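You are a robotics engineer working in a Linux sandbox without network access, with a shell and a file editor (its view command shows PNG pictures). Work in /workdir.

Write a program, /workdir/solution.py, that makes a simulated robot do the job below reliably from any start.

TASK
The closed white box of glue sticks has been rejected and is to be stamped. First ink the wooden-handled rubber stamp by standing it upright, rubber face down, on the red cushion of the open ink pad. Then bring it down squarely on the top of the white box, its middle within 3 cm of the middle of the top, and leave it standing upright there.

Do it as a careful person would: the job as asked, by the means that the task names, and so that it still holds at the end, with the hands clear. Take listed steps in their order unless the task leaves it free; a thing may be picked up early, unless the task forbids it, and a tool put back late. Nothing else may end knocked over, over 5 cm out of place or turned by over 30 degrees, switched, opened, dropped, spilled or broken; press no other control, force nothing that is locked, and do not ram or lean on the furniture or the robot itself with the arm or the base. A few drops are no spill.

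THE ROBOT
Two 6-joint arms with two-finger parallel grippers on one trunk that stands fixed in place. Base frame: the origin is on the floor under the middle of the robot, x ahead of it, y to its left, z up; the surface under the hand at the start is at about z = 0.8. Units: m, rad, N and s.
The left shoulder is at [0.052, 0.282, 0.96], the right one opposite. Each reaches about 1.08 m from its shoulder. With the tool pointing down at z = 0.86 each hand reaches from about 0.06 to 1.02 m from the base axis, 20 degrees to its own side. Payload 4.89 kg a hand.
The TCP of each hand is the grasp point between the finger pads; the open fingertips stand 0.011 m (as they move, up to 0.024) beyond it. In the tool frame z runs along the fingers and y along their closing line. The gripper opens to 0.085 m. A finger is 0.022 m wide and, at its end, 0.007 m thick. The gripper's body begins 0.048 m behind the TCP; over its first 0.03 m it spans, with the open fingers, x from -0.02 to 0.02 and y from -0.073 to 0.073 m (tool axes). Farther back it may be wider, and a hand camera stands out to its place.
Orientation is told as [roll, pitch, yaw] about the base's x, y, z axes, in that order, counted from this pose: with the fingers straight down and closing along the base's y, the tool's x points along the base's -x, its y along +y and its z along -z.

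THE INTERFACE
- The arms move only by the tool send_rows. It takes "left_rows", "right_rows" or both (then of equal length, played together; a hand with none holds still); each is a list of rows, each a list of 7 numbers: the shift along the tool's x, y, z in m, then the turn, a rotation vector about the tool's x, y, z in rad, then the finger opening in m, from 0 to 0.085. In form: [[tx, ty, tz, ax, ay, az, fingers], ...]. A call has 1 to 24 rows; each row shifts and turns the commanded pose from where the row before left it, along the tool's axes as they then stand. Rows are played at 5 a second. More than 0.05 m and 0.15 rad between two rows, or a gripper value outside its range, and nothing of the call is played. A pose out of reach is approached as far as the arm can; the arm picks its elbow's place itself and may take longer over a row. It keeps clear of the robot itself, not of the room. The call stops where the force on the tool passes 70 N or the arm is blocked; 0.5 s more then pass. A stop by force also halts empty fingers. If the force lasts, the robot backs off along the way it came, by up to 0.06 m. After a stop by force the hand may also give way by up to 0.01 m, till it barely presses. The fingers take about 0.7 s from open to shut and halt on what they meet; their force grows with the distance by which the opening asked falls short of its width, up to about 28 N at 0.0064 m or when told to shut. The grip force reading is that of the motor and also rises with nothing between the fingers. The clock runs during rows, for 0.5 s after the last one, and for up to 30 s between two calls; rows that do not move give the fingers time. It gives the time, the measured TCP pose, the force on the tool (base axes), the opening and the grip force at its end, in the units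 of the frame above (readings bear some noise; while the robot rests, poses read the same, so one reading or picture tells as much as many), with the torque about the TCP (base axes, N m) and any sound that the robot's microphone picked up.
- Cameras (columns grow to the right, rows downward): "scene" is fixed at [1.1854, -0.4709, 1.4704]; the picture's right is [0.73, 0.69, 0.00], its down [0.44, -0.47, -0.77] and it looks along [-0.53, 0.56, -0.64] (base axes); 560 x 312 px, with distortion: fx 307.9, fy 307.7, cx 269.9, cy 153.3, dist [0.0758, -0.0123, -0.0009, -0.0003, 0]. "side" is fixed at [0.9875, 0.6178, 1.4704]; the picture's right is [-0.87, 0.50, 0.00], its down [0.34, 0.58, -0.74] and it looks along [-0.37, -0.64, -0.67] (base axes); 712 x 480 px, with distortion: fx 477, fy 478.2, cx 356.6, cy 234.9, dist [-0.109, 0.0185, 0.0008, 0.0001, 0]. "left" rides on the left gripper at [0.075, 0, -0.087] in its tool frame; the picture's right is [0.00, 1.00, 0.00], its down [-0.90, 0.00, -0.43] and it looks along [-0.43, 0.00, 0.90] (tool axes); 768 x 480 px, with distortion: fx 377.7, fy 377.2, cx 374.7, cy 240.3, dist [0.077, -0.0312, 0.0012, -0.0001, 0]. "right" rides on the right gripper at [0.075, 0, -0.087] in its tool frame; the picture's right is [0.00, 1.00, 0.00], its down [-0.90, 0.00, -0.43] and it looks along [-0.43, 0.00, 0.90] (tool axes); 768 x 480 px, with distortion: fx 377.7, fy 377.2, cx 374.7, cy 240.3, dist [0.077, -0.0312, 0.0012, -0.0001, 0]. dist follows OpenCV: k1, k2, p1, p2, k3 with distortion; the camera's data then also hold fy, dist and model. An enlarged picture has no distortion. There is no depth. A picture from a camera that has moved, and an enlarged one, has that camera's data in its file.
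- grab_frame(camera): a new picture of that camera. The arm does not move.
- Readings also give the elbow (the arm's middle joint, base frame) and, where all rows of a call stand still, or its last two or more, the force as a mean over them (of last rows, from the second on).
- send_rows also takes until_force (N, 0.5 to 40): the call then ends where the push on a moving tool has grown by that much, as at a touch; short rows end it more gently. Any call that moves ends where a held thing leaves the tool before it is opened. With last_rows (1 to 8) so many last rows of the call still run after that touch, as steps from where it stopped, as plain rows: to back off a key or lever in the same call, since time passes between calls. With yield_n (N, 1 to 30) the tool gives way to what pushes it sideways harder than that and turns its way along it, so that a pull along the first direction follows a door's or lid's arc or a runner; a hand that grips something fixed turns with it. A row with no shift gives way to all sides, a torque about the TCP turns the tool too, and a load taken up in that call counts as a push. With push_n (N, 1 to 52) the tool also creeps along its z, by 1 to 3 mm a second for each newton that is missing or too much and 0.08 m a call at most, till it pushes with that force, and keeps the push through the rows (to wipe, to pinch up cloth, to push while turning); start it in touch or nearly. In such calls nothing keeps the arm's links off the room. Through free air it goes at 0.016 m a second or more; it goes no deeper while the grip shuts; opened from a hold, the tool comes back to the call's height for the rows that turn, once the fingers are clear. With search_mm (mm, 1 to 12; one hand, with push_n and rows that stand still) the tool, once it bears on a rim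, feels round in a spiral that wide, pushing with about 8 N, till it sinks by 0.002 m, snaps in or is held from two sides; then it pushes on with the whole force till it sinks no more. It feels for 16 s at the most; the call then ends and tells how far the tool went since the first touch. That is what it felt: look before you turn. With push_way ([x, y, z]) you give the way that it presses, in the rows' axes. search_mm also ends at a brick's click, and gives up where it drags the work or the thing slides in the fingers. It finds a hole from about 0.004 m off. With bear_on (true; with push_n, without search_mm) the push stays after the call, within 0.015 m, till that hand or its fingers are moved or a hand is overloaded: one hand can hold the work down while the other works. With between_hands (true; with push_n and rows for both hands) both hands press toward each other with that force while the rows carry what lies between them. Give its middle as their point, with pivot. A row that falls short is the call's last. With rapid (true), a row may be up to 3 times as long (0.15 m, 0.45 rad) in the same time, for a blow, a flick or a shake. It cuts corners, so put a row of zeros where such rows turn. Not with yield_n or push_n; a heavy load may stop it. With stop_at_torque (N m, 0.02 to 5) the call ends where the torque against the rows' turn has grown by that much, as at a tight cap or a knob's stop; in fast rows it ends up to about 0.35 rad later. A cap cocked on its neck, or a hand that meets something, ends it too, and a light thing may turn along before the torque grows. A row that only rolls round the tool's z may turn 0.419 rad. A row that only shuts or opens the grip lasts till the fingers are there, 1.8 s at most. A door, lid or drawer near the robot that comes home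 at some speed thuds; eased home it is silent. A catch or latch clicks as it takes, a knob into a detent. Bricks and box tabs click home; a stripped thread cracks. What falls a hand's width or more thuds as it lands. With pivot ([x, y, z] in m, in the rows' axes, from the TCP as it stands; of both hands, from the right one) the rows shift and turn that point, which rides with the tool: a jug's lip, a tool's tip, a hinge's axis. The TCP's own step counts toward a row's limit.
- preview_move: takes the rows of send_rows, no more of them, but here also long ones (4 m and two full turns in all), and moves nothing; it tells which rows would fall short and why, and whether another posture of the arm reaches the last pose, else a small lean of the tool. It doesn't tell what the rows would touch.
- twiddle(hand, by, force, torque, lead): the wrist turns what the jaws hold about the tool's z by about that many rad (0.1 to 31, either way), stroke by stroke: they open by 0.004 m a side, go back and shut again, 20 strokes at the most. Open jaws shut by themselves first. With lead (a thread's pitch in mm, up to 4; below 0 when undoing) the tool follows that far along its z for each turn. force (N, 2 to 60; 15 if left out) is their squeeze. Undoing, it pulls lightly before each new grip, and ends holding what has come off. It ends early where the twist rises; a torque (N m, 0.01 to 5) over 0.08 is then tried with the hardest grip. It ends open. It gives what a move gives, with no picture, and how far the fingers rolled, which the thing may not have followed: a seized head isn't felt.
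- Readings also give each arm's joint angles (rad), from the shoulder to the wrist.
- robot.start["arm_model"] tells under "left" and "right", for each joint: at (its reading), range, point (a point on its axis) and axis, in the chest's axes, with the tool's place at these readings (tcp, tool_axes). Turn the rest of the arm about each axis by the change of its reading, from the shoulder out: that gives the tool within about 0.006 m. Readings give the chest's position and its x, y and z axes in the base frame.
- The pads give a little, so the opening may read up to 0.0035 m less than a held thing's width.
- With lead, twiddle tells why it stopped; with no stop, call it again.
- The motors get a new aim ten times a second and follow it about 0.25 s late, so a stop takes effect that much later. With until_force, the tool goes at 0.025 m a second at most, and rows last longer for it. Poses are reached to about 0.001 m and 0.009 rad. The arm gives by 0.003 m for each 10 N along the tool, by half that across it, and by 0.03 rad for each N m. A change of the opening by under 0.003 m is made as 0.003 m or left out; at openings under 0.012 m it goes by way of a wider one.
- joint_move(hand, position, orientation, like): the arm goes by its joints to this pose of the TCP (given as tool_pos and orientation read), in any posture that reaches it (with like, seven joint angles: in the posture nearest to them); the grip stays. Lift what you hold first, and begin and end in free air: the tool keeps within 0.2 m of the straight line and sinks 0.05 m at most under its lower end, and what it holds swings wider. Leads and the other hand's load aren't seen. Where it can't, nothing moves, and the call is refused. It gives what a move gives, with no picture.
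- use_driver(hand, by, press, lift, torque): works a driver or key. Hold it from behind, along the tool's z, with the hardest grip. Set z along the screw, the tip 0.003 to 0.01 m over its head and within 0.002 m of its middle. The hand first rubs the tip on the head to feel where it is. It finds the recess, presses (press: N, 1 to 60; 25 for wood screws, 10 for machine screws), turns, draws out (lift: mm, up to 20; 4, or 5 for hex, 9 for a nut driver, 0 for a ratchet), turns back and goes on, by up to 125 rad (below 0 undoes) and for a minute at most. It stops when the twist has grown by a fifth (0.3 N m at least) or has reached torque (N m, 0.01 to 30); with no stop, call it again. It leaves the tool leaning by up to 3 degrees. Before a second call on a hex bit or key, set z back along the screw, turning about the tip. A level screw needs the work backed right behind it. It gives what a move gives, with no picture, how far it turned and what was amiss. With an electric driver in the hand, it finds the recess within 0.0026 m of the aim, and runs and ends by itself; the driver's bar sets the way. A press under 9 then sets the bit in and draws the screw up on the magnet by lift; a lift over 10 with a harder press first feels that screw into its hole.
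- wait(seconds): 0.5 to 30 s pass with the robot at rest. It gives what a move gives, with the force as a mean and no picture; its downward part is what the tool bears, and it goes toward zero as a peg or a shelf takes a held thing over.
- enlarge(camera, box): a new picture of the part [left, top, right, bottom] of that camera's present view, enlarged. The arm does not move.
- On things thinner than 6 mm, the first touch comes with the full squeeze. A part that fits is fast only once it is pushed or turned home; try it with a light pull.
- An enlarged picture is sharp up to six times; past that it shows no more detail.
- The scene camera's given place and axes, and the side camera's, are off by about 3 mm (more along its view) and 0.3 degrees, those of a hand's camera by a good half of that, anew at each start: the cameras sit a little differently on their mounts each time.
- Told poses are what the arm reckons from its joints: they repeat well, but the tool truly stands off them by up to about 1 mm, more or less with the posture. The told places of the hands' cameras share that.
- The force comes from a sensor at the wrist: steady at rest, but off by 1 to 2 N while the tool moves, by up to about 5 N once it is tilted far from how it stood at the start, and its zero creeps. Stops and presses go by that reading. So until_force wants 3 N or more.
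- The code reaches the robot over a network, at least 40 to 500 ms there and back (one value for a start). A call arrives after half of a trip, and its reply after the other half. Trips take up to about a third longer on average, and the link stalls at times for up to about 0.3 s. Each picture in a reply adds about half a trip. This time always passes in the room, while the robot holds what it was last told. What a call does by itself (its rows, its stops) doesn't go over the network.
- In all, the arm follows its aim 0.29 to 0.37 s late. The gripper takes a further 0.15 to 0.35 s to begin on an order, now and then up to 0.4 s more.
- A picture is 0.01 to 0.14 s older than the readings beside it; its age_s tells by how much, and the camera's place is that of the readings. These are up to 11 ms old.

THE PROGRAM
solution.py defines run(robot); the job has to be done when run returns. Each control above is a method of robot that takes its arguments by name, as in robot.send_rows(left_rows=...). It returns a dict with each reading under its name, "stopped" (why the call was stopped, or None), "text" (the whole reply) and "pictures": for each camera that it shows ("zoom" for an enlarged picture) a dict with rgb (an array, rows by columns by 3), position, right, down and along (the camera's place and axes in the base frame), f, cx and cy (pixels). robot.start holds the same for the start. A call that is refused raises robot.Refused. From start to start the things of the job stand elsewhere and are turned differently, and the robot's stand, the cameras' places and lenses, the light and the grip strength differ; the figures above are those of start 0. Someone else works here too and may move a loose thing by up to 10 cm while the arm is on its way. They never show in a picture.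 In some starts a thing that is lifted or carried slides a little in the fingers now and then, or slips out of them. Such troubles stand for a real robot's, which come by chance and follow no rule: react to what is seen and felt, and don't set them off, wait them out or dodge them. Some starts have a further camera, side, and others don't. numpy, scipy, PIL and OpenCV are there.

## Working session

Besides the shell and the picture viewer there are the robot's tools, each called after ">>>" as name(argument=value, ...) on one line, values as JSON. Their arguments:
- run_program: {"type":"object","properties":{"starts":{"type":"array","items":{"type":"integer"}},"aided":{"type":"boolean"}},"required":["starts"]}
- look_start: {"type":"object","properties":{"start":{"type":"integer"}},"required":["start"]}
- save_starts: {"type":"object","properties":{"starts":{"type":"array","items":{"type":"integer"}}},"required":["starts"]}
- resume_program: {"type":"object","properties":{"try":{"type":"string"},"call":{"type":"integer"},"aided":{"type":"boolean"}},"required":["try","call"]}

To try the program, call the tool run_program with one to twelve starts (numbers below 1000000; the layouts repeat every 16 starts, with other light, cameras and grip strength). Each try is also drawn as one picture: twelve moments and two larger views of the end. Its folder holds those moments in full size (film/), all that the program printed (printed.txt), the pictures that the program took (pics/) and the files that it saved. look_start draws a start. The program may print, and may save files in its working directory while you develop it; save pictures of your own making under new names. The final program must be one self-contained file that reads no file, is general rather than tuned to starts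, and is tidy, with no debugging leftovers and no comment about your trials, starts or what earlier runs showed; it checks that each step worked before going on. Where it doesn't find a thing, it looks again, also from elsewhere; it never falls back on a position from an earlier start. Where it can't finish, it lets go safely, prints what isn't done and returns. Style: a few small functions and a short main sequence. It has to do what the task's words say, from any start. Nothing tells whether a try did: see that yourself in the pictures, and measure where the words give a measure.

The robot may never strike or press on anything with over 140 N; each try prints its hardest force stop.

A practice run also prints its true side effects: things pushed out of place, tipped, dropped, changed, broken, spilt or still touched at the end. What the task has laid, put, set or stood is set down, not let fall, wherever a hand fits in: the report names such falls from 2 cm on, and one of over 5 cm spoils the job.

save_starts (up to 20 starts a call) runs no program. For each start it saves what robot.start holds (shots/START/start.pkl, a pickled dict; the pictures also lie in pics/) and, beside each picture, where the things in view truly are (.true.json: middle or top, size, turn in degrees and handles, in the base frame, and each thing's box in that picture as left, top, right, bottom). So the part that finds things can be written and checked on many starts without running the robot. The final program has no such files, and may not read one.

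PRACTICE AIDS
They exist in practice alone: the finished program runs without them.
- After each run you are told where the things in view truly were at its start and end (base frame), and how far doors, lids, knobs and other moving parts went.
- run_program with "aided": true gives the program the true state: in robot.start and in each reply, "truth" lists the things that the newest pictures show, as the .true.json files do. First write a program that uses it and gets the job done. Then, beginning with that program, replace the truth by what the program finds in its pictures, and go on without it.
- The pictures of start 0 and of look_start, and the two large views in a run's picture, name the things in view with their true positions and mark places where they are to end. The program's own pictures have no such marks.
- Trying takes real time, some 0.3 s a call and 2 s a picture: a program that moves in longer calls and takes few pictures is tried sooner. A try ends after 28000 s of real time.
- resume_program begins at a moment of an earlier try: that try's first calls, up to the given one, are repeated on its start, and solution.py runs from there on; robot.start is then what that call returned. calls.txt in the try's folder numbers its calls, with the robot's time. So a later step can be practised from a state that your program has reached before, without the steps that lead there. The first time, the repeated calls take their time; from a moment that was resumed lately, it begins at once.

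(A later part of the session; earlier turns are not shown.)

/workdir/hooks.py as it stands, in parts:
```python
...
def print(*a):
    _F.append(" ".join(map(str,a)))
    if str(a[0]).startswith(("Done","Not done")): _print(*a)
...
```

>>> run_program(starts=[11200,11201,11203,11205,11207,11211,11202,11206,11208,11210,11212,11214])

```text
start 11200: the program ran to its end; ended at 97 s after 60 calls; force stops 0; side effects: none; picture: runs/021_start11200/film.png
truly, at the start (base frame, m): rubber stamp middle [0.934, 0.272, 0.839], turned -90.0 degrees; despatch pad top [0.881, 0.063, 0.814], turned 88.0 degrees; inner box middle [0.845, -0.161, 0.83], turned -42.0 degrees; glue stick middle [0.84, 0.375, 0.852], turned 66.0 degrees; glue stick middle [0.832, 0.43, 0.852], turned 66.0 degrees; glue stick middle [0.848, 0.485, 0.852], turned 27.0 degrees; glue stick middle [0.794, 0.54, 0.852], turned 75.0 degrees
truly, at the end (base frame, m): rubber stamp middle [0.84, -0.16, 0.899], turned -128.0 degrees; despatch pad top [0.881, 0.063, 0.814], turned 88.0 degrees; inner box middle [0.845, -0.161, 0.83], turned -43.0 degrees; glue stick middle [0.84, 0.375, 0.852], turned 66.0 degrees; glue stick middle [0.832, 0.43, 0.852], turned 66.0 degrees; glue stick middle [0.794, 0.54, 0.852], turned 75.0 degrees; inner box middle [0.82, -0.45, 0.83], turned -91.0 degrees; glue stick middle [0.848, 0.485, 0.852], turned 27.0 degrees
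truly, parts that move: boxing table second drawer slides from 0 (shut) to 330 (open) mm: -0 at the start, -0 to -0 on the way, -0 at the end
Done: the stamp is inked and stands on the white box.

start 11201: the program ran to its end; ended at 95 s after 60 calls; force stops 0; side effects: none; picture: runs/021_start11201/film.png
truly, at the start (base frame, m): rubber stamp middle [0.744, 0.169, 0.839], turned -90.0 degrees; despatch pad top [0.78, -0.009, 0.814], turned 126.0 degrees; inner box middle [0.955, -0.083, 0.83], turned 16.0 degrees; glue stick middle [0.84, 0.325, 0.852], turned 66.0 degrees; glue stick middle [0.832, 0.38, 0.852], turned 66.0 degrees; glue stick middle [0.794, 0.49, 0.852], turned 75.0 degrees; glue stick middle [0.849, 0.435, 0.852], turned 27.0 degrees; ink pad middle [0.751, -0.03, 0.808], turned 126.0 degrees
truly, at the end (base frame, m): rubber stamp middle [0.956, -0.086, 0.899], turned -74.0 degrees; despatch pad top [0.78, -0.009, 0.814], turned 126.0 degrees; inner box middle [0.955, -0.083, 0.83], turned 16.0 degrees; glue stick middle [0.832, 0.38, 0.852], turned 66.0 degrees; glue stick middle [0.794, 0.49, 0.852], turned 75.0 degrees; glue stick middle [0.84, 0.325, 0.852], turned 66.0 degrees; glue stick middle [0.849, 0.435, 0.852], turned 27.0 degrees; glue stick middle [0.808, 0.545, 0.852], turned 75.0 degrees; inner box middle [0.82, -0.5, 0.83], turned -91.0 degrees
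truly, parts that move: boxing table second drawer slides from 0 (shut) to 330 (open) mm: -0 at the start, -0 to -0 on the way, -0 at the end
Done: the stamp is inked and stands on the white box.

start 11203: the program ran to its end; ended at 104 s after 61 calls; force stops 0; side effects: none; picture: runs/021_start11203/film.png
truly, at the start (base frame, m): rubber stamp middle [0.904, 0.096, 0.839], turned -90.0 degrees; despatch pad top [0.74, 0.05, 0.814], turned 146.0 degrees; inner box middle [0.913, -0.061, 0.83], turned 145.0 degrees; glue stick middle [0.84, 0.375, 0.852], turned 66.0 degrees; glue stick middle [0.832, 0.43, 0.852], turned 66.0 degrees; glue stick middle [0.794, 0.54, 0.852], turned 75.0 degrees; glue stick middle [0.849, 0.485, 0.852], turned 27.0 degrees; glue stick middle [0.808, 0.595, 0.852], turned 75.0 degrees; inner box middle [0.82, -0.45, 0.83], turned -91.0 degrees; ink pad middle [0.72, 0.02, 0.808], turned 146.0 degrees; glue stick middle [0.824, 0.65, 0.852], turned 30.0 degrees
truly, at the end (base frame, m): rubber stamp middle [0.906, -0.065, 0.899], turned -37.0 degrees; despatch pad top [0.74, 0.05, 0.814], turned 146.0 degrees; inner box middle [0.913, -0.061, 0.83], turned 145.0 degrees; glue stick middle [0.832, 0.43, 0.852], turned 66.0 degrees; glue stick middle [0.84, 0.375, 0.852], turned 66.0 degrees; glue stick middle [0.794, 0.54, 0.852], turned 75.0 degrees; inner box middle [0.82, -0.45, 0.83], turned -91.0 degrees; glue stick middle [0.849, 0.485, 0.852], turned 27.0 degrees
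truly, parts that move: boxing table second drawer slides from 0 (shut) to 330 (open) mm: -0 at the start, -0 to -0 on the way, -0 at the end
Done: the stamp is inked and stands on the white box.

start 11205: the program ran to its end; ended at 144 s after 83 calls; force stops 0; side effects: none; picture: runs/021_start11205/film.png
truly, at the start (base frame, m): rubber stamp middle [0.68, 0.107, 0.839], turned -90.0 degrees; despatch pad top [0.67, -0.101, 0.814], turned 10.0 degrees; inner box middle [0.832, -0.151, 0.83], turned 17.0 degrees; glue stick middle [0.79, 0.375, 0.852], turned 66.0 degrees; glue stick middle [0.782, 0.43, 0.852], turned 66.0 degrees; glue stick middle [0.799, 0.485, 0.852], turned 27.0 degrees; ink pad middle [0.663, -0.065, 0.808], turned 10.0 degrees; glue stick middle [0.744, 0.54, 0.852], turned 75.0 degrees; glue stick middle [0.758, 0.595, 0.852], turned 75.0 degrees
truly, at the end (base frame, m): rubber stamp middle [0.831, -0.152, 0.899], turned -162.0 degrees; despatch pad top [0.67, -0.101, 0.814], turned 10.0 degrees; inner box middle [0.832, -0.151, 0.83], turned 17.0 degrees; glue stick middle [0.79, 0.375, 0.852], turned 66.0 degrees; glue stick middle [0.782, 0.43, 0.852], turned 66.0 degrees; inner box middle [0.77, -0.45, 0.83], turned -91.0 degrees; glue stick middle [0.799, 0.485, 0.852], turned 27.0 degrees; glue stick middle [0.744, 0.54, 0.852], turned 75.0 degrees; glue stick middle [0.758, 0.595, 0.852], turned 75.0 degrees
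truly, parts that move: boxing table second drawer slides from 0 (shut) to 330 (open) mm: -0 at the start, -0 to -0 on the way, -0 at the end
Done: the stamp is inked and stands on the white box.

start 11207: the program ran to its end; ended at 90 s after 60 calls; force stops 0; side effects: none; picture: runs/021_start11207/film.png
truly, at the start (base frame, m): rubber stamp middle [0.761, 0.13, 0.839], turned -90.0 degrees; despatch pad top [0.829, -0.013, 0.814], turned 72.0 degrees; inner box middle [0.993, -0.112, 0.83], turned 3.0 degrees; inner box middle [0.82, -0.45, 0.83], turned -91.0 degrees; glue stick middle [0.84, 0.375, 0.852], turned 66.0 degrees; ink pad middle [0.795, -0.002, 0.808], turned 72.0 degrees; glue stick middle [0.832, 0.43, 0.852], turned 66.0 degrees; glue stick middle [0.849, 0.485, 0.852], turned 27.0 degrees; glue stick middle [0.794, 0.54, 0.852], turned 75.0 degrees; inner box middle [0.82, -0.62, 0.83], turned -89.0 degrees
truly, at the end (base frame, m): rubber stamp middle [0.994, -0.112, 0.899], turned -85.0 degrees; despatch pad top [0.83, -0.013, 0.814], turned 72.0 degrees; inner box middle [0.993, -0.112, 0.83], turned 3.0 degrees; glue stick middle [0.832, 0.43, 0.852], turned 66.0 degrees; glue stick middle [0.84, 0.375, 0.852], turned 66.0 degrees; glue stick middle [0.794, 0.54, 0.852], turned 75.0 degrees; glue stick middle [0.849, 0.485, 0.852], turned 27.0 degrees; inner box middle [0.82, -0.45, 0.83], turned -91.0 degrees; glue stick middle [0.808, 0.595, 0.852], turned 75.0 degrees
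truly, parts that move: boxing table second drawer slides from 0 (shut) to 330 (open) mm: -0 at the start, -0 to -0 on the way, -0 at the end
Done: the stamp is inked and stands on the white box.

start 11211: the program ran to its end; ended at 117 s after 62 calls; force stops 0; side effects: none; picture: runs/021_start11211/film.png
truly, at the start (base frame, m): rubber stamp middle [0.75, 0.296, 0.839], turned -90.0 degrees; despatch pad top [0.685, 0.116, 0.814], turned -27.0 degrees; inner box middle [0.929, -0.076, 0.83], turned -168.0 degrees; glue stick middle [0.79, 0.425, 0.852], turned 66.0 degrees; glue stick middle [0.782, 0.48, 0.852], turned 66.0 degrees; glue stick middle [0.798, 0.535, 0.852], turned 27.0 degrees; glue stick middle [0.744, 0.59, 0.852], turned 75.0 degrees; glue stick middle [0.758, 0.645, 0.852], turned 75.0 degrees; ink pad middle [0.701, 0.148, 0.808], turned -27.0 degrees; glue stick middle [0.774, 0.7, 0.852], turned 30.0 degrees
truly, at the end (base frame, m): rubber stamp middle [0.926, -0.076, 0.899], turned -78.0 degrees; despatch pad top [0.685, 0.116, 0.814], turned -27.0 degrees; inner box middle [0.929, -0.076, 0.83], turned -168.0 degrees; glue stick middle [0.79, 0.425, 0.852], turned 66.0 degrees; glue stick middle [0.782, 0.48, 0.852], turned 66.0 degrees; inner box middle [0.77, -0.4, 0.83], turned -91.0 degrees; glue stick middle [0.798, 0.535, 0.852], turned 27.0 degrees; glue stick middle [0.744, 0.59, 0.852], turned 75.0 degrees; inner box middle [0.77, -0.57, 0.83], turned -89.0 degrees
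truly, parts that move: boxing table second drawer slides from 0 (shut) to 330 (open) mm: -0 at the start, -0 to -0 on the way, -0 at the end
Done: the stamp is inked and stands on the white box.

start 11202: the program ran to its end; ended at 109 s after 61 calls; force stops 0; side effects: none; picture: runs/021_start11202/film.png
truly, at the start (base frame, m): rubber stamp middle [0.792, 0.22, 0.839], turned -90.0 degrees; despatch pad top [0.946, 0.062, 0.814], turned -158.0 degrees; inner box middle [0.959, -0.158, 0.83], turned -6.0 degrees; glue stick middle [0.79, 0.375, 0.852], turned 66.0 degrees; inner box middle [0.77, -0.45, 0.83], turned -91.0 degrees; glue stick middle [0.782, 0.43, 0.852], turned 66.0 degrees
truly, at the end (base frame, m): rubber stamp middle [0.961, -0.157, 0.899], turned 174.0 degrees; despatch pad top [0.946, 0.062, 0.814], turned -158.0 degrees; inner box middle [0.959, -0.158, 0.83], turned -6.0 degrees; glue stick middle [0.79, 0.375, 0.852], turned 66.0 degrees; glue stick middle [0.782, 0.43, 0.852], turned 66.0 degrees; glue stick middle [0.799, 0.485, 0.852], turned 27.0 degrees; glue stick middle [0.744, 0.54, 0.852], turned 75.0 degrees; inner box middle [0.77, -0.45, 0.83], turned -91.0 degrees; glue stick middle [0.758, 0.595, 0.852], turned 75.0 degrees
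truly, parts that move: boxing table second drawer slides from 0 (shut) to 330 (open) mm: -0 at the start, -0 to -0 on the way, -0 at the end
Done: the stamp is inked and stands on the white box.

start 11206: the program ran to its end; ended at 99 s after 69 calls; force stops 0; side effects: none; picture: runs/021_start11206/film.png
truly, at the start (base frame, m): rubber stamp middle [1.026, 0.164, 0.839], turned -90.0 degrees; despatch pad top [0.873, 0.07, 0.814], turned -131.0 degrees; inner box middle [0.951, -0.172, 0.83], turned -157.0 degrees; glue stick middle [0.84, 0.325, 0.852], turned 66.0 degrees; glue stick middle [0.832, 0.38, 0.852], turned 66.0 degrees; glue stick middle [0.794, 0.49, 0.852], turned 75.0 degrees; glue stick middle [0.849, 0.435, 0.852], turned 27.0 degrees; glue stick middle [0.808, 0.545, 0.852], turned 75.0 degrees
truly, at the end (base frame, m): rubber stamp middle [0.949, -0.171, 0.899], turned -157.0 degrees; despatch pad top [0.873, 0.07, 0.814], turned -131.0 degrees; inner box middle [0.951, -0.172, 0.83], turned -157.0 degrees; glue stick middle [0.832, 0.38, 0.852], turned 66.0 degrees; glue stick middle [0.794, 0.49, 0.852], turned 75.0 degrees; glue stick middle [0.84, 0.325, 0.852], turned 66.0 degrees; glue stick middle [0.849, 0.435, 0.852], turned 27.0 degrees; glue stick middle [0.808, 0.545, 0.852], turned 75.0 degrees; inner box middle [0.82, -0.5, 0.83], turned -91.0 degrees
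truly, parts that move: boxing table second drawer slides from 0 (shut) to 330 (open) mm: -0 at the start, -0 to -0 on the way, -0 at the end
Done: the stamp is inked and stands on the white box.

start 11208: the program ran to its end; ended at 98 s after 61 calls; force stops 0; side effects: none; picture: runs/021_start11208/film.png
truly, at the start (base frame, m): rubber stamp middle [0.956, 0.242, 0.839], turned -90.0 degrees; despatch pad top [0.737, 0.126, 0.814], turned 41.0 degrees; inner box middle [1.002, -0.156, 0.83], turned 39.0 degrees; glue stick middle [0.832, 0.43, 0.852], turned 66.0 degrees; glue stick middle [0.84, 0.375, 0.852], turned 66.0 degrees; glue stick middle [0.794, 0.54, 0.852], turned 75.0 degrees; glue stick middle [0.849, 0.485, 0.852], turned 27.0 degrees; glue stick middle [0.808, 0.595, 0.852], turned 75.0 degrees; ink pad middle [0.713, 0.153, 0.808], turned 41.0 degrees; glue stick middle [0.824, 0.65, 0.852], turned 30.0 degrees
truly, at the end (base frame, m): rubber stamp middle [0.999, -0.159, 0.899], turned -140.0 degrees; despatch pad top [0.737, 0.126, 0.814], turned 41.0 degrees; inner box middle [1.002, -0.156, 0.83], turned 39.0 degrees; glue stick middle [0.832, 0.43, 0.852], turned 66.0 degrees; glue stick middle [0.84, 0.375, 0.852], turned 66.0 degrees; glue stick middle [0.794, 0.54, 0.852], turned 75.0 degrees; inner box middle [0.82, -0.45, 0.83], turned -91.0 degrees; glue stick middle [0.849, 0.485, 0.852], turned 27.0 degrees
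truly, parts that move: boxing table second drawer slides from 0 (shut) to 330 (open) mm: -0 at the start, -0 to -0 on the way, -0 at the end
Done: the stamp is inked and stands on the white box.

start 11210: the program ran to its end; ended at 105 s after 60 calls; force stops 0; side effects: none; picture: runs/021_start11210/film.png
truly, at the start (base frame, m): rubber stamp middle [1.088, 0.215, 0.839], turned -90.0 degrees; despatch pad top [0.956, 0.022, 0.814], turned -65.0 degrees; inner box middle [0.987, -0.141, 0.83], turned -161.0 degrees; glue stick middle [0.89, 0.375, 0.852], turned 66.0 degrees; inner box middle [0.87, -0.45, 0.83], turned -91.0 degrees; glue stick middle [0.882, 0.43, 0.852], turned 66.0 degrees; glue stick middle [0.844, 0.54, 0.852], turned 75.0 degrees; glue stick middle [0.899, 0.485, 0.852], turned 27.0 degrees
truly, at the end (base frame, m): rubber stamp middle [0.984, -0.142, 0.899], turned -71.0 degrees; despatch pad top [0.956, 0.022, 0.814], turned -65.0 degrees; inner box middle [0.987, -0.141, 0.83], turned -161.0 degrees; glue stick middle [0.882, 0.43, 0.852], turned 66.0 degrees; glue stick middle [0.89, 0.375, 0.852], turned 66.0 degrees; glue stick middle [0.844, 0.54, 0.852], turned 75.0 degrees; inner box middle [0.87, -0.45, 0.83], turned -91.0 degrees
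truly, parts that move: boxing table second drawer slides from 0 (shut) to 330 (open) mm: -0 at the start, -0 to -0 on the way, -0 at the end
Done: the stamp is inked and stands on the white box.

start 11212: the program ran to its end; ended at 106 s after 62 calls; force stops 0; side effects: none; picture: runs/021_start11212/film.png
truly, at the start (base frame, m): rubber stamp middle [0.897, 0.213, 0.839], turned -90.0 degrees; despatch pad top [1.091, 0.181, 0.814], turned 107.0 degrees; inner box middle [0.958, -0.147, 0.83], turned -86.0 degrees
truly, at the end (base frame, m): rubber stamp middle [0.951, -0.138, 0.899], turned -118.0 degrees; despatch pad top [1.091, 0.181, 0.814], turned 107.0 degrees; inner box middle [0.958, -0.147, 0.83], turned -86.0 degrees; glue stick middle [0.882, 0.43, 0.852], turned 66.0 degrees; glue stick middle [0.89, 0.375, 0.852], turned 66.0 degrees; glue stick middle [0.844, 0.54, 0.852], turned 75.0 degrees; glue stick middle [0.899, 0.485, 0.852], turned 27.0 degrees; inner box middle [0.87, -0.45, 0.83], turned -91.0 degrees
truly, parts that move: boxing table second drawer slides from 0 (shut) to 330 (open) mm: -0 at the start, -0 to -0 on the way, -0 at the end
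Done: the stamp is inked and stands on the white box.

start 11214: the program ran to its end; ended at 89 s after 60 calls; force stops 0; side effects: none; picture: runs/021_start11214/film.png
truly, at the start (base frame, m): rubber stamp middle [0.943, 0.245, 0.839], turned -90.0 degrees; despatch pad top [0.809, 0.18, 0.814], turned 140.0 degrees; inner box middle [1.003, 0.036, 0.83], turned -75.0 degrees; glue stick middle [0.844, 0.54, 0.852], turned 75.0 degrees; glue stick middle [0.882, 0.43, 0.852], turned 66.0 degrees; glue stick middle [0.89, 0.375, 0.852], turned 66.0 degrees; glue stick middle [0.898, 0.485, 0.852], turned 27.0 degrees; glue stick middle [0.858, 0.595, 0.852], turned 75.0 degrees; glue stick middle [0.874, 0.65, 0.852], turned 30.0 degrees; ink pad middle [0.786, 0.152, 0.808], turned 140.0 degrees
truly, at the end (base frame, m): rubber stamp middle [0.998, 0.038, 0.899], turned -76.0 degrees; despatch pad top [0.809, 0.18, 0.814], turned 140.0 degrees; inner box middle [1.003, 0.036, 0.83], turned -75.0 degrees; glue stick middle [0.882, 0.43, 0.852], turned 66.0 degrees; glue stick middle [0.89, 0.375, 0.852], turned 66.0 degrees; glue stick middle [0.844, 0.54, 0.852], turned 75.0 degrees; inner box middle [0.87, -0.45, 0.83], turned -91.0 degrees; glue stick middle [0.898, 0.485, 0.852], turned 27.0 degrees
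truly, parts that move: boxing table second drawer slides from 0 (shut) to 330 (open) mm: -0 at the start, -0 to -0 on the way, -0 at the end
Done: the stamp is inked and stands on the white box.
```

```bash
cd /workdir && python ink_check.py v/ink.png runs/020_* runs/021_* && cut -d' ' -f1,2,4 runs/021_start11206/calls.txt | grep send_rows | cut -d' ' -f1,2 | tr '\n' ';'; echo; python replay_grasp.py runs/021_start11206; cp v/a.png v/g11206.png
```

```text
1 4.4;2 8.7;7 16.6;10 20.3;13 23.0;16 25.3;17 29.9;20 32.0;23 36.5;26 39.0;27 41.2;28 43.5;29 48.1;34 55.1;37 58.7;40 61.6;43 64.2;44 69.4;47 71.3;50 77.2;53 79.7;56 81.8;59 86.9;62 89.4;63 91.8;64 94.1;65 98.5;
022 vs first mm [0.7 0.5 0.9] rot [ 0.3  0.1 -0.1] match 0.94 first 0.91
025 vs first mm [0.6 0.5 0.8] rot [ 0.4  0.3 -0.2] match 0.94 first 0.91
029 vs first mm [ 1.3 -0.5  1.5] rot [-0.  -0.1 -0. ] match 0.93 first 0.89
054 vs first mm [ 2.  -0.1 -4.5] rot [-0.4 -1.1 -0. ] match 0.94 first 0.87
057 vs first mm [ 2.1 -0.2 -4.5] rot [-0.5 -1.1 -0.1] match 0.93 first 0.86
061 vs first mm [ 0.8 -1.4  0.1] rot [-1.3 -1.  -0.2] match 0.95 first 0.93
064 vs first mm [ 1.1 -1.3  0. ] rot [-1.4 -1.1 -0.4] match 0.94 first 0.92
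067 vs first mm [ 1.1 -1.3  0. ] rot [-1.4 -1.1 -0.4] match 0.93 first 0.92
071 vs first mm [ 1.  -1.7  0.5] rot [-1.6 -1.2 -0.7] match 0.95 first 0.92
```

View /workdir/v/ink.png

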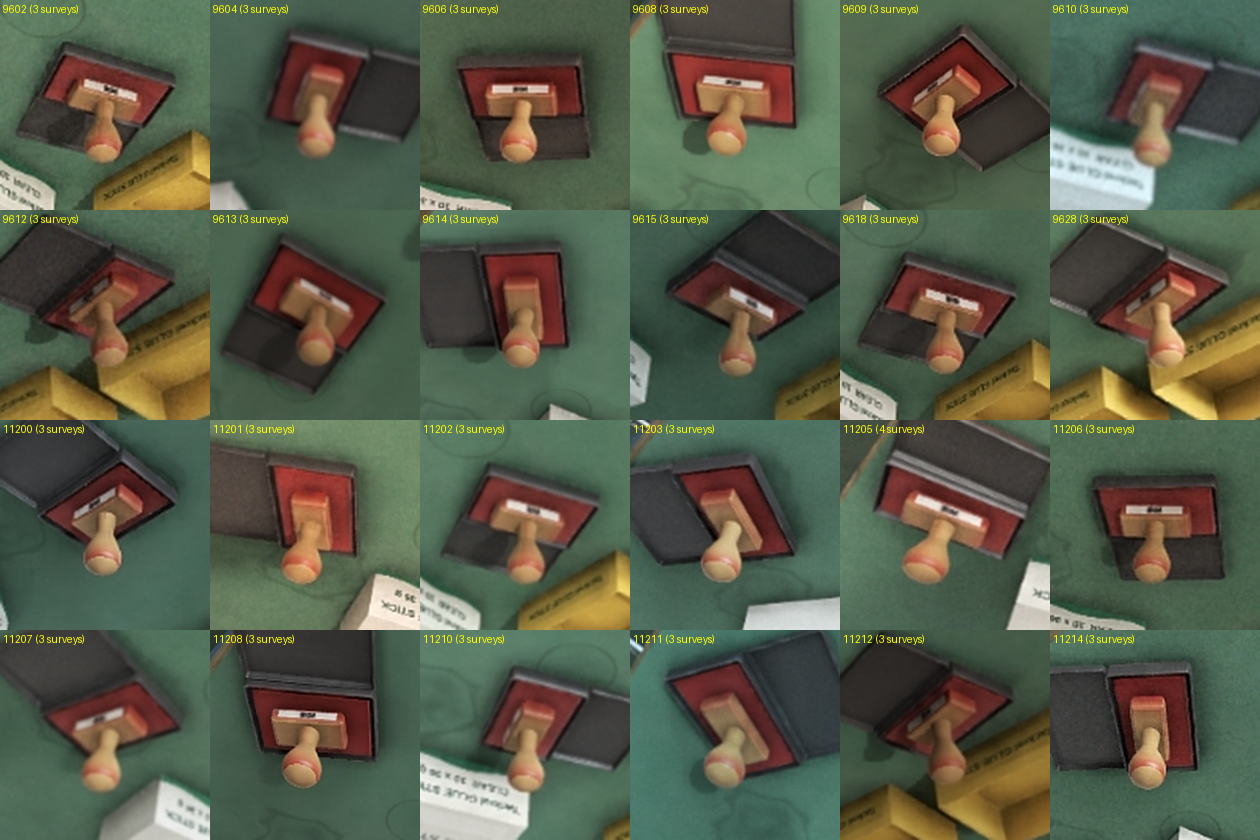

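View /workdir/runs/021_start11205/film.png

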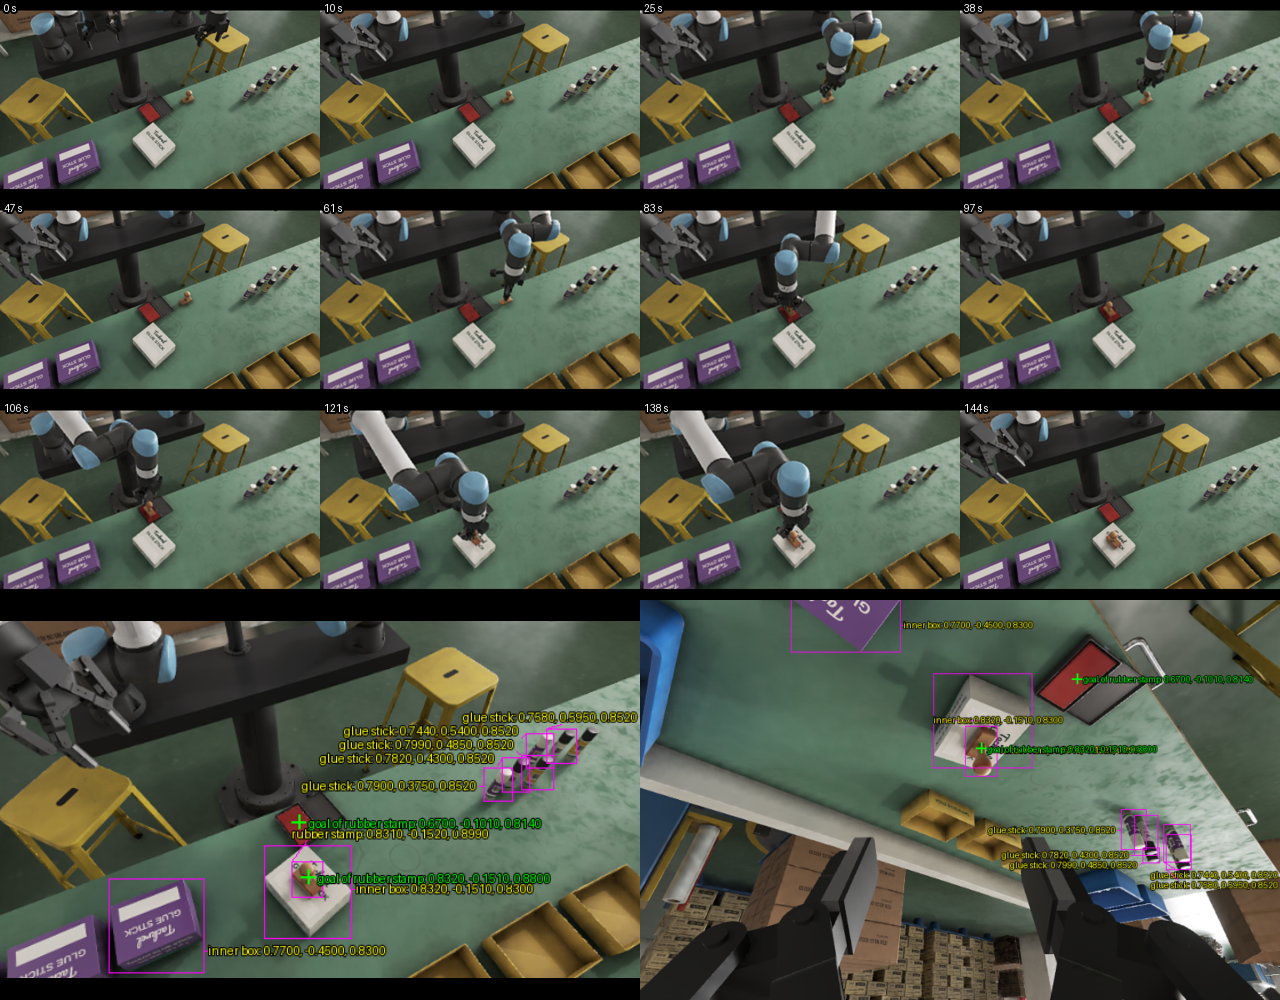

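View /workdir/v/g11206.png

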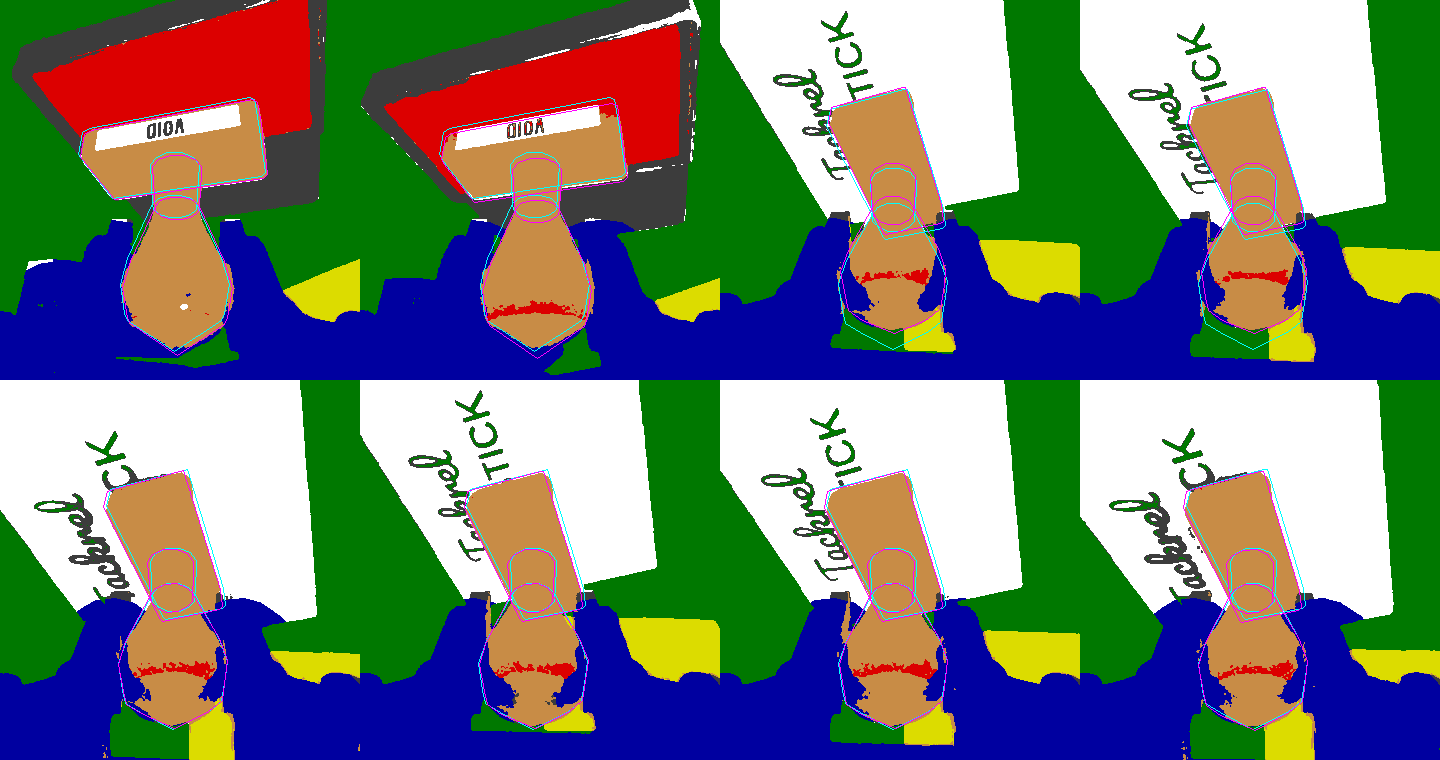

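```bash
cd /workdir && cp core.py core_final.py && cat drop.py && grep -n "views\|View" hooks.py | head; cat core.py hooks.py drop.py > solution.py && python -c "import solution; print('ok')"
```

```text
# ================= practice only: let the stamp fall once on the way, to exercise the recovery
_t0=Bench.travel
def _travel(self,arm,goal):
    if 'rng' not in _R:
        _R['rng']=np.random.default_rng(int(self.robot.start['pictures']['scene']['rgb'].sum())); _R['when']=_R['rng'].choice(['pad','box'],p=[.35,.65])
    if arm.holding and _R.get('goal')==_R['when'] and not _R.get('dropped'):
        _R['dropped']=True; rng=_R['rng']; f=rng.uniform(0.1,1.0)
        a,b=arm.coordinates(arm.pose),arm.coordinates(goal); c=a+f*(b-a); c[2]=max(a[2]+0.04,b[2])+0.01; c[3]+=rng.uniform(-.45,.45); c[4]+=rng.uniform(-.3,.1)
        _t0(self,arm,frame(*c)); arm.grip(0.05); arm.grip(SHUT); print('DROPPED at',c.round(3)); return False
    return _t0(self,arm,goal)
Bench.travel=_travel
44:    v0=Bench.views
45:    def views(self,c): _R['bench']=self; _R['g']=_R.get('g',0)+1; return v0(self,c)
46:    Bench.views=views
48:    def loc(thing,views,*a,**k):
49:        t=_tm.process_time(); p=l0(thing,views,*a,**k); name=[n for n in THINGS if THINGS[n] is thing][0]
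50:        print('   g%d %-5s %s m=%.2f %.1fs %s'%(_R['g'],name,_fmt(p),match(thing,views,p) if p is not None else 0,_tm.process_time()-t,_err(name,p))); return p
53:    def hg(arm,views):
54:        old=arm.grasp; _LOG[-1]['grasp']=old; _LOG[-1]['hand']=arm.name; h0(arm,views); q=arm.pose@inv(old); p=arm.pose@inv(arm.grasp); big=unlike(p,q)>0.006
55:        print('   g%d HELD%s %s m=%.2f (%.2f) %s'%(_R['g'],'*' if big else ' ',_fmt(p),match(THINGS['stamp'],views,p),match(THINGS['stamp'],views,q),_err('stamp',p)),('| prior '+_err('stamp',q)) if big else '')
ok
```

```bash
cd /workdir && sed -i "s/def views(self,c): \(.*\)return v0(self,c)/def views(self,*c): \1return v0(self,*c)/" hooks.py && sed -n 45p hooks.py && cat core.py hooks.py drop.py > solution.py && python -c "import solution; print('ok')"
```

```text
    def views(self,*c): _R['bench']=self; _R['g']=_R.get('g',0)+1; return v0(self,*c)
ok
```

>>> run_program(starts=[3200,3202,3204,3207,3209,3213], aided=true)

```text
start 3200: the program ran to its end; ended at 124 s after 80 calls; force stops 0; side effects: none; picture: runs/022_start3200/film.png
truly, at the start (base frame, m): rubber stamp middle [0.934, 0.272, 0.839], turned -90.0 degrees; despatch pad top [0.881, 0.063, 0.814], turned 88.0 degrees; inner box middle [0.845, -0.161, 0.83], turned -43.0 degrees; glue stick middle [0.84, 0.375, 0.852], turned 66.0 degrees; glue stick middle [0.832, 0.43, 0.852], turned 66.0 degrees; glue stick middle [0.794, 0.54, 0.852], turned 75.0 degrees; glue stick middle [0.849, 0.485, 0.852], turned 27.0 degrees; inner box middle [0.82, -0.45, 0.83], turned -91.0 degrees; glue stick middle [0.808, 0.595, 0.852], turned 75.0 degrees
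truly, at the end (base frame, m): rubber stamp middle [0.844, -0.159, 0.899], turned -131.0 degrees; despatch pad top [0.881, 0.063, 0.814], turned 88.0 degrees; inner box middle [0.845, -0.161, 0.83], turned -43.0 degrees; glue stick middle [0.832, 0.43, 0.852], turned 66.0 degrees; glue stick middle [0.84, 0.375, 0.852], turned 66.0 degrees; glue stick middle [0.794, 0.54, 0.852], turned 75.0 degrees; glue stick middle [0.849, 0.485, 0.852], turned 27.0 degrees; inner box middle [0.82, -0.45, 0.83], turned -91.0 degrees
truly, parts that move: boxing table second drawer slides from 0 (shut) to 330 (open) mm: -0 at the start, -0 to -0 on the way, -0 at the end
Done: the stamp is inked and stands on the white box.

start 3202: the program ran to its end; ended at 232 s after 138 calls; force stops 0; side effects: none; picture: runs/022_start3202/film.png
truly, at the start (base frame, m): rubber stamp middle [0.792, 0.22, 0.839], turned -90.0 degrees; despatch pad top [0.946, 0.062, 0.814], turned -158.0 degrees; inner box middle [0.959, -0.158, 0.83], turned -6.0 degrees; inner box middle [0.77, -0.45, 0.83], turned -91.0 degrees; glue stick middle [0.79, 0.375, 0.852], turned 66.0 degrees; glue stick middle [0.782, 0.43, 0.852], turned 66.0 degrees; glue stick middle [0.799, 0.485, 0.852], turned 27.0 degrees; glue stick middle [0.744, 0.54, 0.852], turned 75.0 degrees
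truly, at the end (base frame, m): rubber stamp middle [0.959, -0.157, 0.899], turned 174.0 degrees; despatch pad top [0.946, 0.062, 0.814], turned -158.0 degrees; inner box middle [0.959, -0.158, 0.83], turned -6.0 degrees; glue stick middle [0.79, 0.375, 0.852], turned 66.0 degrees; glue stick middle [0.782, 0.43, 0.852], turned 66.0 degrees; glue stick middle [0.799, 0.485, 0.852], turned 27.0 degrees; glue stick middle [0.744, 0.54, 0.852], turned 75.0 degrees; inner box middle [0.77, -0.45, 0.83], turned -91.0 degrees; glue stick middle [0.758, 0.595, 0.852], turned 75.0 degrees
truly, parts that move: boxing table second drawer slides from 0 (shut) to 330 (open) mm: -0 at the start, -0 to -0 on the way, -0 at the end
Done: the stamp is inked and stands on the white box.

start 3204: the program ran to its end; ended at 236 s after 128 calls; force stops 0; side effects: none; picture: runs/022_start3204/film.png
truly, at the start (base frame, m): rubber stamp middle [1.05, 0.133, 0.839], turned -90.0 degrees; despatch pad top [0.888, 0.096, 0.814], turned -62.0 degrees; inner box middle [0.969, -0.173, 0.83], turned 150.0 degrees; glue stick middle [0.89, 0.375, 0.852], turned 66.0 degrees; glue stick middle [0.882, 0.43, 0.852], turned 66.0 degrees
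truly, at the end (base frame, m): rubber stamp middle [0.966, -0.171, 0.899], turned 60.0 degrees; despatch pad top [0.889, 0.096, 0.814], turned -62.0 degrees; inner box middle [0.969, -0.173, 0.83], turned 150.0 degrees; glue stick middle [0.882, 0.43, 0.852], turned 66.0 degrees; glue stick middle [0.89, 0.375, 0.852], turned 66.0 degrees; glue stick middle [0.844, 0.54, 0.852], turned 75.0 degrees; inner box middle [0.87, -0.45, 0.83], turned -91.0 degrees
truly, parts that move: boxing table second drawer slides from 0 (shut) to 330 (open) mm: -0 at the start, -0 to -0 on the way, -0 at the end
Done: the stamp is inked and stands on the white box.

start 3207: the program ran to its end; ended at 113 s after 80 calls; force stops 0; side effects: none; picture: runs/022_start3207/film.png
truly, at the start (base frame, m): rubber stamp middle [0.761, 0.13, 0.839], turned -90.0 degrees; despatch pad top [0.829, -0.013, 0.814], turned 72.0 degrees; inner box middle [0.993, -0.112, 0.83], turned 3.0 degrees; ink pad middle [0.795, -0.002, 0.808], turned 72.0 degrees; glue stick middle [0.84, 0.375, 0.852], turned 66.0 degrees; inner box middle [0.82, -0.45, 0.83], turned -91.0 degrees; glue stick middle [0.832, 0.43, 0.852], turned 66.0 degrees; glue stick middle [0.794, 0.54, 0.852], turned 75.0 degrees; glue stick middle [0.849, 0.485, 0.852], turned 27.0 degrees
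truly, at the end (base frame, m): rubber stamp middle [0.993, -0.111, 0.899], turned -87.0 degrees; despatch pad top [0.83, -0.013, 0.814], turned 72.0 degrees; inner box middle [0.993, -0.112, 0.83], turned 3.0 degrees; glue stick middle [0.832, 0.43, 0.852], turned 66.0 degrees; glue stick middle [0.84, 0.375, 0.852], turned 66.0 degrees; glue stick middle [0.794, 0.54, 0.852], turned 75.0 degrees; glue stick middle [0.849, 0.485, 0.852], turned 27.0 degrees; inner box middle [0.82, -0.45, 0.83], turned -91.0 degrees
truly, parts that move: boxing table second drawer slides from 0 (shut) to 330 (open) mm: -0 at the start, -0 to -0 on the way, -0 at the end
Done: the stamp is inked and stands on the white box.

start 3209: the program ran to its end; ended at 288 s after 146 calls; force stops 0; side effects: none; picture: runs/022_start3209/film.png
truly, at the start (base frame, m): rubber stamp middle [1.028, 0.173, 0.839], turned -90.0 degrees; despatch pad top [0.816, 0.137, 0.814], turned -94.0 degrees; inner box middle [0.921, -0.124, 0.83], turned 170.0 degrees
truly, at the end (base frame, m): rubber stamp middle [0.921, -0.126, 0.899], turned -101.0 degrees; despatch pad top [0.816, 0.137, 0.814], turned -94.0 degrees; inner box middle [0.921, -0.124, 0.83], turned 170.0 degrees; glue stick middle [0.89, 0.425, 0.852], turned 66.0 degrees; glue stick middle [0.882, 0.48, 0.852], turned 66.0 degrees; inner box middle [0.87, -0.4, 0.83], turned -91.0 degrees
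truly, parts that move: boxing table second drawer slides from 0 (shut) to 330 (open) mm: -0 at the start, -0 to -0 on the way, -0 at the end
Done: the stamp is inked and stands on the white box.

start 3213: the program ran to its end; ended at 156 s after 88 calls; force stops 0; side effects: none; picture: runs/022_start3213/film.png
truly, at the start (base frame, m): rubber stamp middle [0.951, 0.25, 0.839], turned -90.0 degrees; despatch pad top [0.788, 0.228, 0.814], turned -164.0 degrees; inner box middle [0.915, -0.127, 0.83], turned 22.0 degrees
truly, at the end (base frame, m): rubber stamp middle [0.913, -0.129, 0.899], turned -85.0 degrees; despatch pad top [0.788, 0.229, 0.814], turned -164.0 degrees; inner box middle [0.915, -0.127, 0.83], turned 22.0 degrees; glue stick middle [0.79, 0.425, 0.852], turned 66.0 degrees; glue stick middle [0.782, 0.48, 0.852], turned 66.0 degrees; inner box middle [0.77, -0.4, 0.83], turned -91.0 degrees; glue stick middle [0.798, 0.535, 0.852], turned 27.0 degrees; glue stick middle [0.744, 0.59, 0.852], turned 75.0 degrees; inner box middle [0.77, -0.57, 0.83], turned -89.0 degrees
truly, parts that move: boxing table second drawer slides from 0 (shut) to 330 (open) mm: -0 at the start, -0 to -0 on the way, -0 at the end
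Done: the stamp is inked and stands on the white box.
```

```bash
cd /workdir && cp core_final.py solution.py && md5sum solution.py runs/020_start9602/solution.py runs/021_start11214/solution.py && grep -nE "truth|open\(|pickle|imwrite|\.save|DROP|_LOG|print\(" solution.py; awk 'length>100' solution.py; wc -l solution.py; python -c "import solution; print('imports ok')"
```

```text
1df27f47c95737fa719d6c52cfb22d20  solution.py
1df27f47c95737fa719d6c52cfb22d20  runs/020_start9602/solution.py
1df27f47c95737fa719d6c52cfb22d20  runs/021_start11214/solution.py
788:        print("Done: the stamp is inked and stands on the white box.")
794:        print(f"Not done: {left_to_do} ({why}).")
794 solution.py
imports ok
```

>>> run_program(starts=[12804,12807,12809,12811,12813,12815])

```text
start 12804: the program ran to its end; ended at 97 s after 60 calls; force stops 0; side effects: none; picture: runs/023_start12804/film.png
truly, at the start (base frame, m): rubber stamp middle [1.05, 0.133, 0.839], turned -90.0 degrees; despatch pad top [0.888, 0.096, 0.814], turned -62.0 degrees; inner box middle [0.969, -0.173, 0.83], turned 150.0 degrees; inner box middle [0.87, -0.45, 0.83], turned -91.0 degrees; inner box middle [0.87, -0.62, 0.83], turned -89.0 degrees
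truly, at the end (base frame, m): rubber stamp middle [0.966, -0.172, 0.899], turned -119.0 degrees; despatch pad top [0.888, 0.096, 0.814], turned -62.0 degrees; inner box middle [0.969, -0.173, 0.83], turned 150.0 degrees; glue stick middle [0.882, 0.43, 0.852], turned 66.0 degrees; glue stick middle [0.89, 0.375, 0.852], turned 66.0 degrees; glue stick middle [0.844, 0.54, 0.852], turned 75.0 degrees; inner box middle [0.87, -0.45, 0.83], turned -91.0 degrees
truly, parts that move: boxing table second drawer slides from 0 (shut) to 330 (open) mm: -0 at the start, -0 to -0 on the way, -0 at the end
Done: the stamp is inked and stands on the white box.

start 12807: the program ran to its end; ended at 106 s after 60 calls; force stops 0; side effects: none; picture: runs/023_start12807/film.png
truly, at the start (base frame, m): rubber stamp middle [0.761, 0.13, 0.839], turned -90.0 degrees; despatch pad top [0.829, -0.013, 0.814], turned 72.0 degrees; inner box middle [0.993, -0.112, 0.83], turned 3.0 degrees; inner box middle [0.82, -0.45, 0.83], turned -91.0 degrees; ink pad middle [0.795, -0.002, 0.808], turned 72.0 degrees
truly, at the end (base frame, m): rubber stamp middle [0.991, -0.111, 0.899], turned -83.0 degrees; despatch pad top [0.83, -0.013, 0.814], turned 72.0 degrees; inner box middle [0.993, -0.112, 0.83], turned 3.0 degrees; glue stick middle [0.832, 0.43, 0.852], turned 66.0 degrees; glue stick middle [0.84, 0.375, 0.852], turned 66.0 degrees; glue stick middle [0.794, 0.54, 0.852], turned 75.0 degrees; glue stick middle [0.849, 0.485, 0.852], turned 27.0 degrees; inner box middle [0.82, -0.45, 0.83], turned -91.0 degrees; glue stick middle [0.808, 0.595, 0.852], turned 75.0 degrees
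truly, parts that move: boxing table second drawer slides from 0 (shut) to 330 (open) mm: -0 at the start, -0 to -0 on the way, -0 at the end
Done: the stamp is inked and stands on the white box.

start 12809: the program ran to its end; ended at 110 s after 60 calls; force stops 0; side effects: none; picture: runs/023_start12809/film.png
truly, at the start (base frame, m): rubber stamp middle [1.028, 0.173, 0.839], turned -90.0 degrees; despatch pad top [0.816, 0.136, 0.814], turned -94.0 degrees; inner box middle [0.921, -0.124, 0.83], turned 170.0 degrees; glue stick middle [0.89, 0.425, 0.852], turned 66.0 degrees; inner box middle [0.87, -0.4, 0.83], turned -91.0 degrees; glue stick middle [0.882, 0.48, 0.852], turned 66.0 degrees
truly, at the end (base frame, m): rubber stamp middle [0.922, -0.126, 0.899], turned -98.0 degrees; despatch pad top [0.816, 0.136, 0.814], turned -94.0 degrees; inner box middle [0.921, -0.124, 0.83], turned 170.0 degrees; glue stick middle [0.89, 0.425, 0.852], turned 66.0 degrees; glue stick middle [0.882, 0.48, 0.852], turned 66.0 degrees; inner box middle [0.87, -0.4, 0.83], turned -91.0 degrees
truly, parts that move: boxing table second drawer slides from 0 (shut) to 330 (open) mm: -0 at the start, -0 to -0 on the way, -0 at the end
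Done: the stamp is inked and stands on the white box.

start 12811: the program ran to its end; ended at 102 s after 63 calls; force stops 0; side effects: none; picture: runs/023_start12811/film.png
truly, at the start (base frame, m): rubber stamp middle [0.75, 0.296, 0.839], turned -90.0 degrees; despatch pad top [0.685, 0.116, 0.814], turned -27.0 degrees; inner box middle [0.929, -0.076, 0.83], turned -168.0 degrees; ink pad middle [0.701, 0.148, 0.808], turned -27.0 degrees; inner box middle [0.77, -0.4, 0.83], turned -91.0 degrees; glue stick middle [0.79, 0.425, 0.852], turned 66.0 degrees; glue stick middle [0.782, 0.48, 0.852], turned 66.0 degrees
truly, at the end (base frame, m): rubber stamp middle [0.929, -0.075, 0.899], turned -77.0 degrees; despatch pad top [0.685, 0.116, 0.814], turned -27.0 degrees; inner box middle [0.929, -0.076, 0.83], turned -168.0 degrees; glue stick middle [0.79, 0.425, 0.852], turned 66.0 degrees; glue stick middle [0.782, 0.48, 0.852], turned 66.0 degrees; inner box middle [0.77, -0.4, 0.83], turned -91.0 degrees; glue stick middle [0.799, 0.535, 0.852], turned 27.0 degrees; glue stick middle [0.744, 0.59, 0.852], turned 75.0 degrees
truly, parts that move: boxing table second drawer slides from 0 (shut) to 330 (open) mm: -0 at the start, -0 to -0 on the way, -0 at the end
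Done: the stamp is inked and stands on the white box.

start 12813: the program ran to its end; ended at 101 s after 63 calls; force stops 0; side effects: none; picture: runs/023_start12813/film.png
truly, at the start (base frame, m): rubber stamp middle [0.951, 0.25, 0.839], turned -90.0 degrees; despatch pad top [0.788, 0.228, 0.814], turned -164.0 degrees; inner box middle [0.915, -0.127, 0.83], turned 22.0 degrees; glue stick middle [0.79, 0.425, 0.852], turned 66.0 degrees; ink pad middle [0.798, 0.193, 0.808], turned -164.0 degrees; glue stick middle [0.782, 0.48, 0.852], turned 66.0 degrees; inner box middle [0.77, -0.4, 0.83], turned -91.0 degrees
truly, at the end (base frame, m): rubber stamp middle [0.913, -0.128, 0.899], turned -158.0 degrees; despatch pad top [0.788, 0.228, 0.814], turned -164.0 degrees; inner box middle [0.915, -0.127, 0.83], turned 22.0 degrees; glue stick middle [0.79, 0.425, 0.852], turned 66.0 degrees; glue stick middle [0.782, 0.48, 0.852], turned 66.0 degrees; inner box middle [0.77, -0.4, 0.83], turned -91.0 degrees; glue stick middle [0.799, 0.535, 0.852], turned 27.0 degrees; glue stick middle [0.744, 0.59, 0.852], turned 75.0 degrees; inner box middle [0.77, -0.57, 0.83], turned -89.0 degrees
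truly, parts that move: boxing table second drawer slides from 0 (shut) to 330 (open) mm: -0 at the start, -0 to -0 on the way, -0 at the end
Done: the stamp is inked and stands on the white box.

start 12815: the program ran to its end; ended at 121 s after 78 calls; force stops 0; side effects: none; picture: runs/023_start12815/film.png
truly, at the start (base frame, m): rubber stamp middle [0.741, 0.086, 0.839], turned -90.0 degrees; despatch pad top [0.964, -0.022, 0.814], turned 3.0 degrees; inner box middle [0.89, -0.199, 0.83], turned 164.0 degrees; inner box middle [0.82, -0.5, 0.83], turned -91.0 degrees; glue stick middle [0.84, 0.325, 0.852], turned 66.0 degrees; glue stick middle [0.832, 0.38, 0.852], turned 66.0 degrees; glue stick middle [0.794, 0.49, 0.852], turned 75.0 degrees
truly, at the end (base frame, m): rubber stamp middle [0.89, -0.198, 0.899], turned 165.0 degrees; despatch pad top [0.964, -0.022, 0.814], turned 3.0 degrees; inner box middle [0.89, -0.199, 0.83], turned 164.0 degrees; glue stick middle [0.832, 0.38, 0.852], turned 66.0 degrees; glue stick middle [0.794, 0.49, 0.852], turned 75.0 degrees; glue stick middle [0.84, 0.325, 0.852], turned 66.0 degrees; glue stick middle [0.849, 0.435, 0.852], turned 27.0 degrees; glue stick middle [0.808, 0.545, 0.852], turned 75.0 degrees; inner box middle [0.82, -0.5, 0.83], turned -91.0 degrees
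truly, parts that move: boxing table second drawer slides from 0 (shut) to 330 (open) mm: -0 at the start, -0 to -0 on the way, -0 at the end
Done: the stamp is inked and stands on the white box.
```

```bash
cd /workdir && python ink_check.py v/ink.png runs/023_* && python - <<'E'
from PIL import Image
a=Image.open('v/ink.png'); f=Image.open('runs/023_start12815/film.png').convert('RGB').crop((0,0,1280,600))
o=Image.new('RGB',(1280,810)); o.paste(a,(0,0)); o.paste(f,(0,210)); o.save('v/c.png')
E
md5sum solution.py runs/023_start12815/solution.py
```

```text
1df27f47c95737fa719d6c52cfb22d20  solution.py
1df27f47c95737fa719d6c52cfb22d20  runs/023_start12815/solution.py
```

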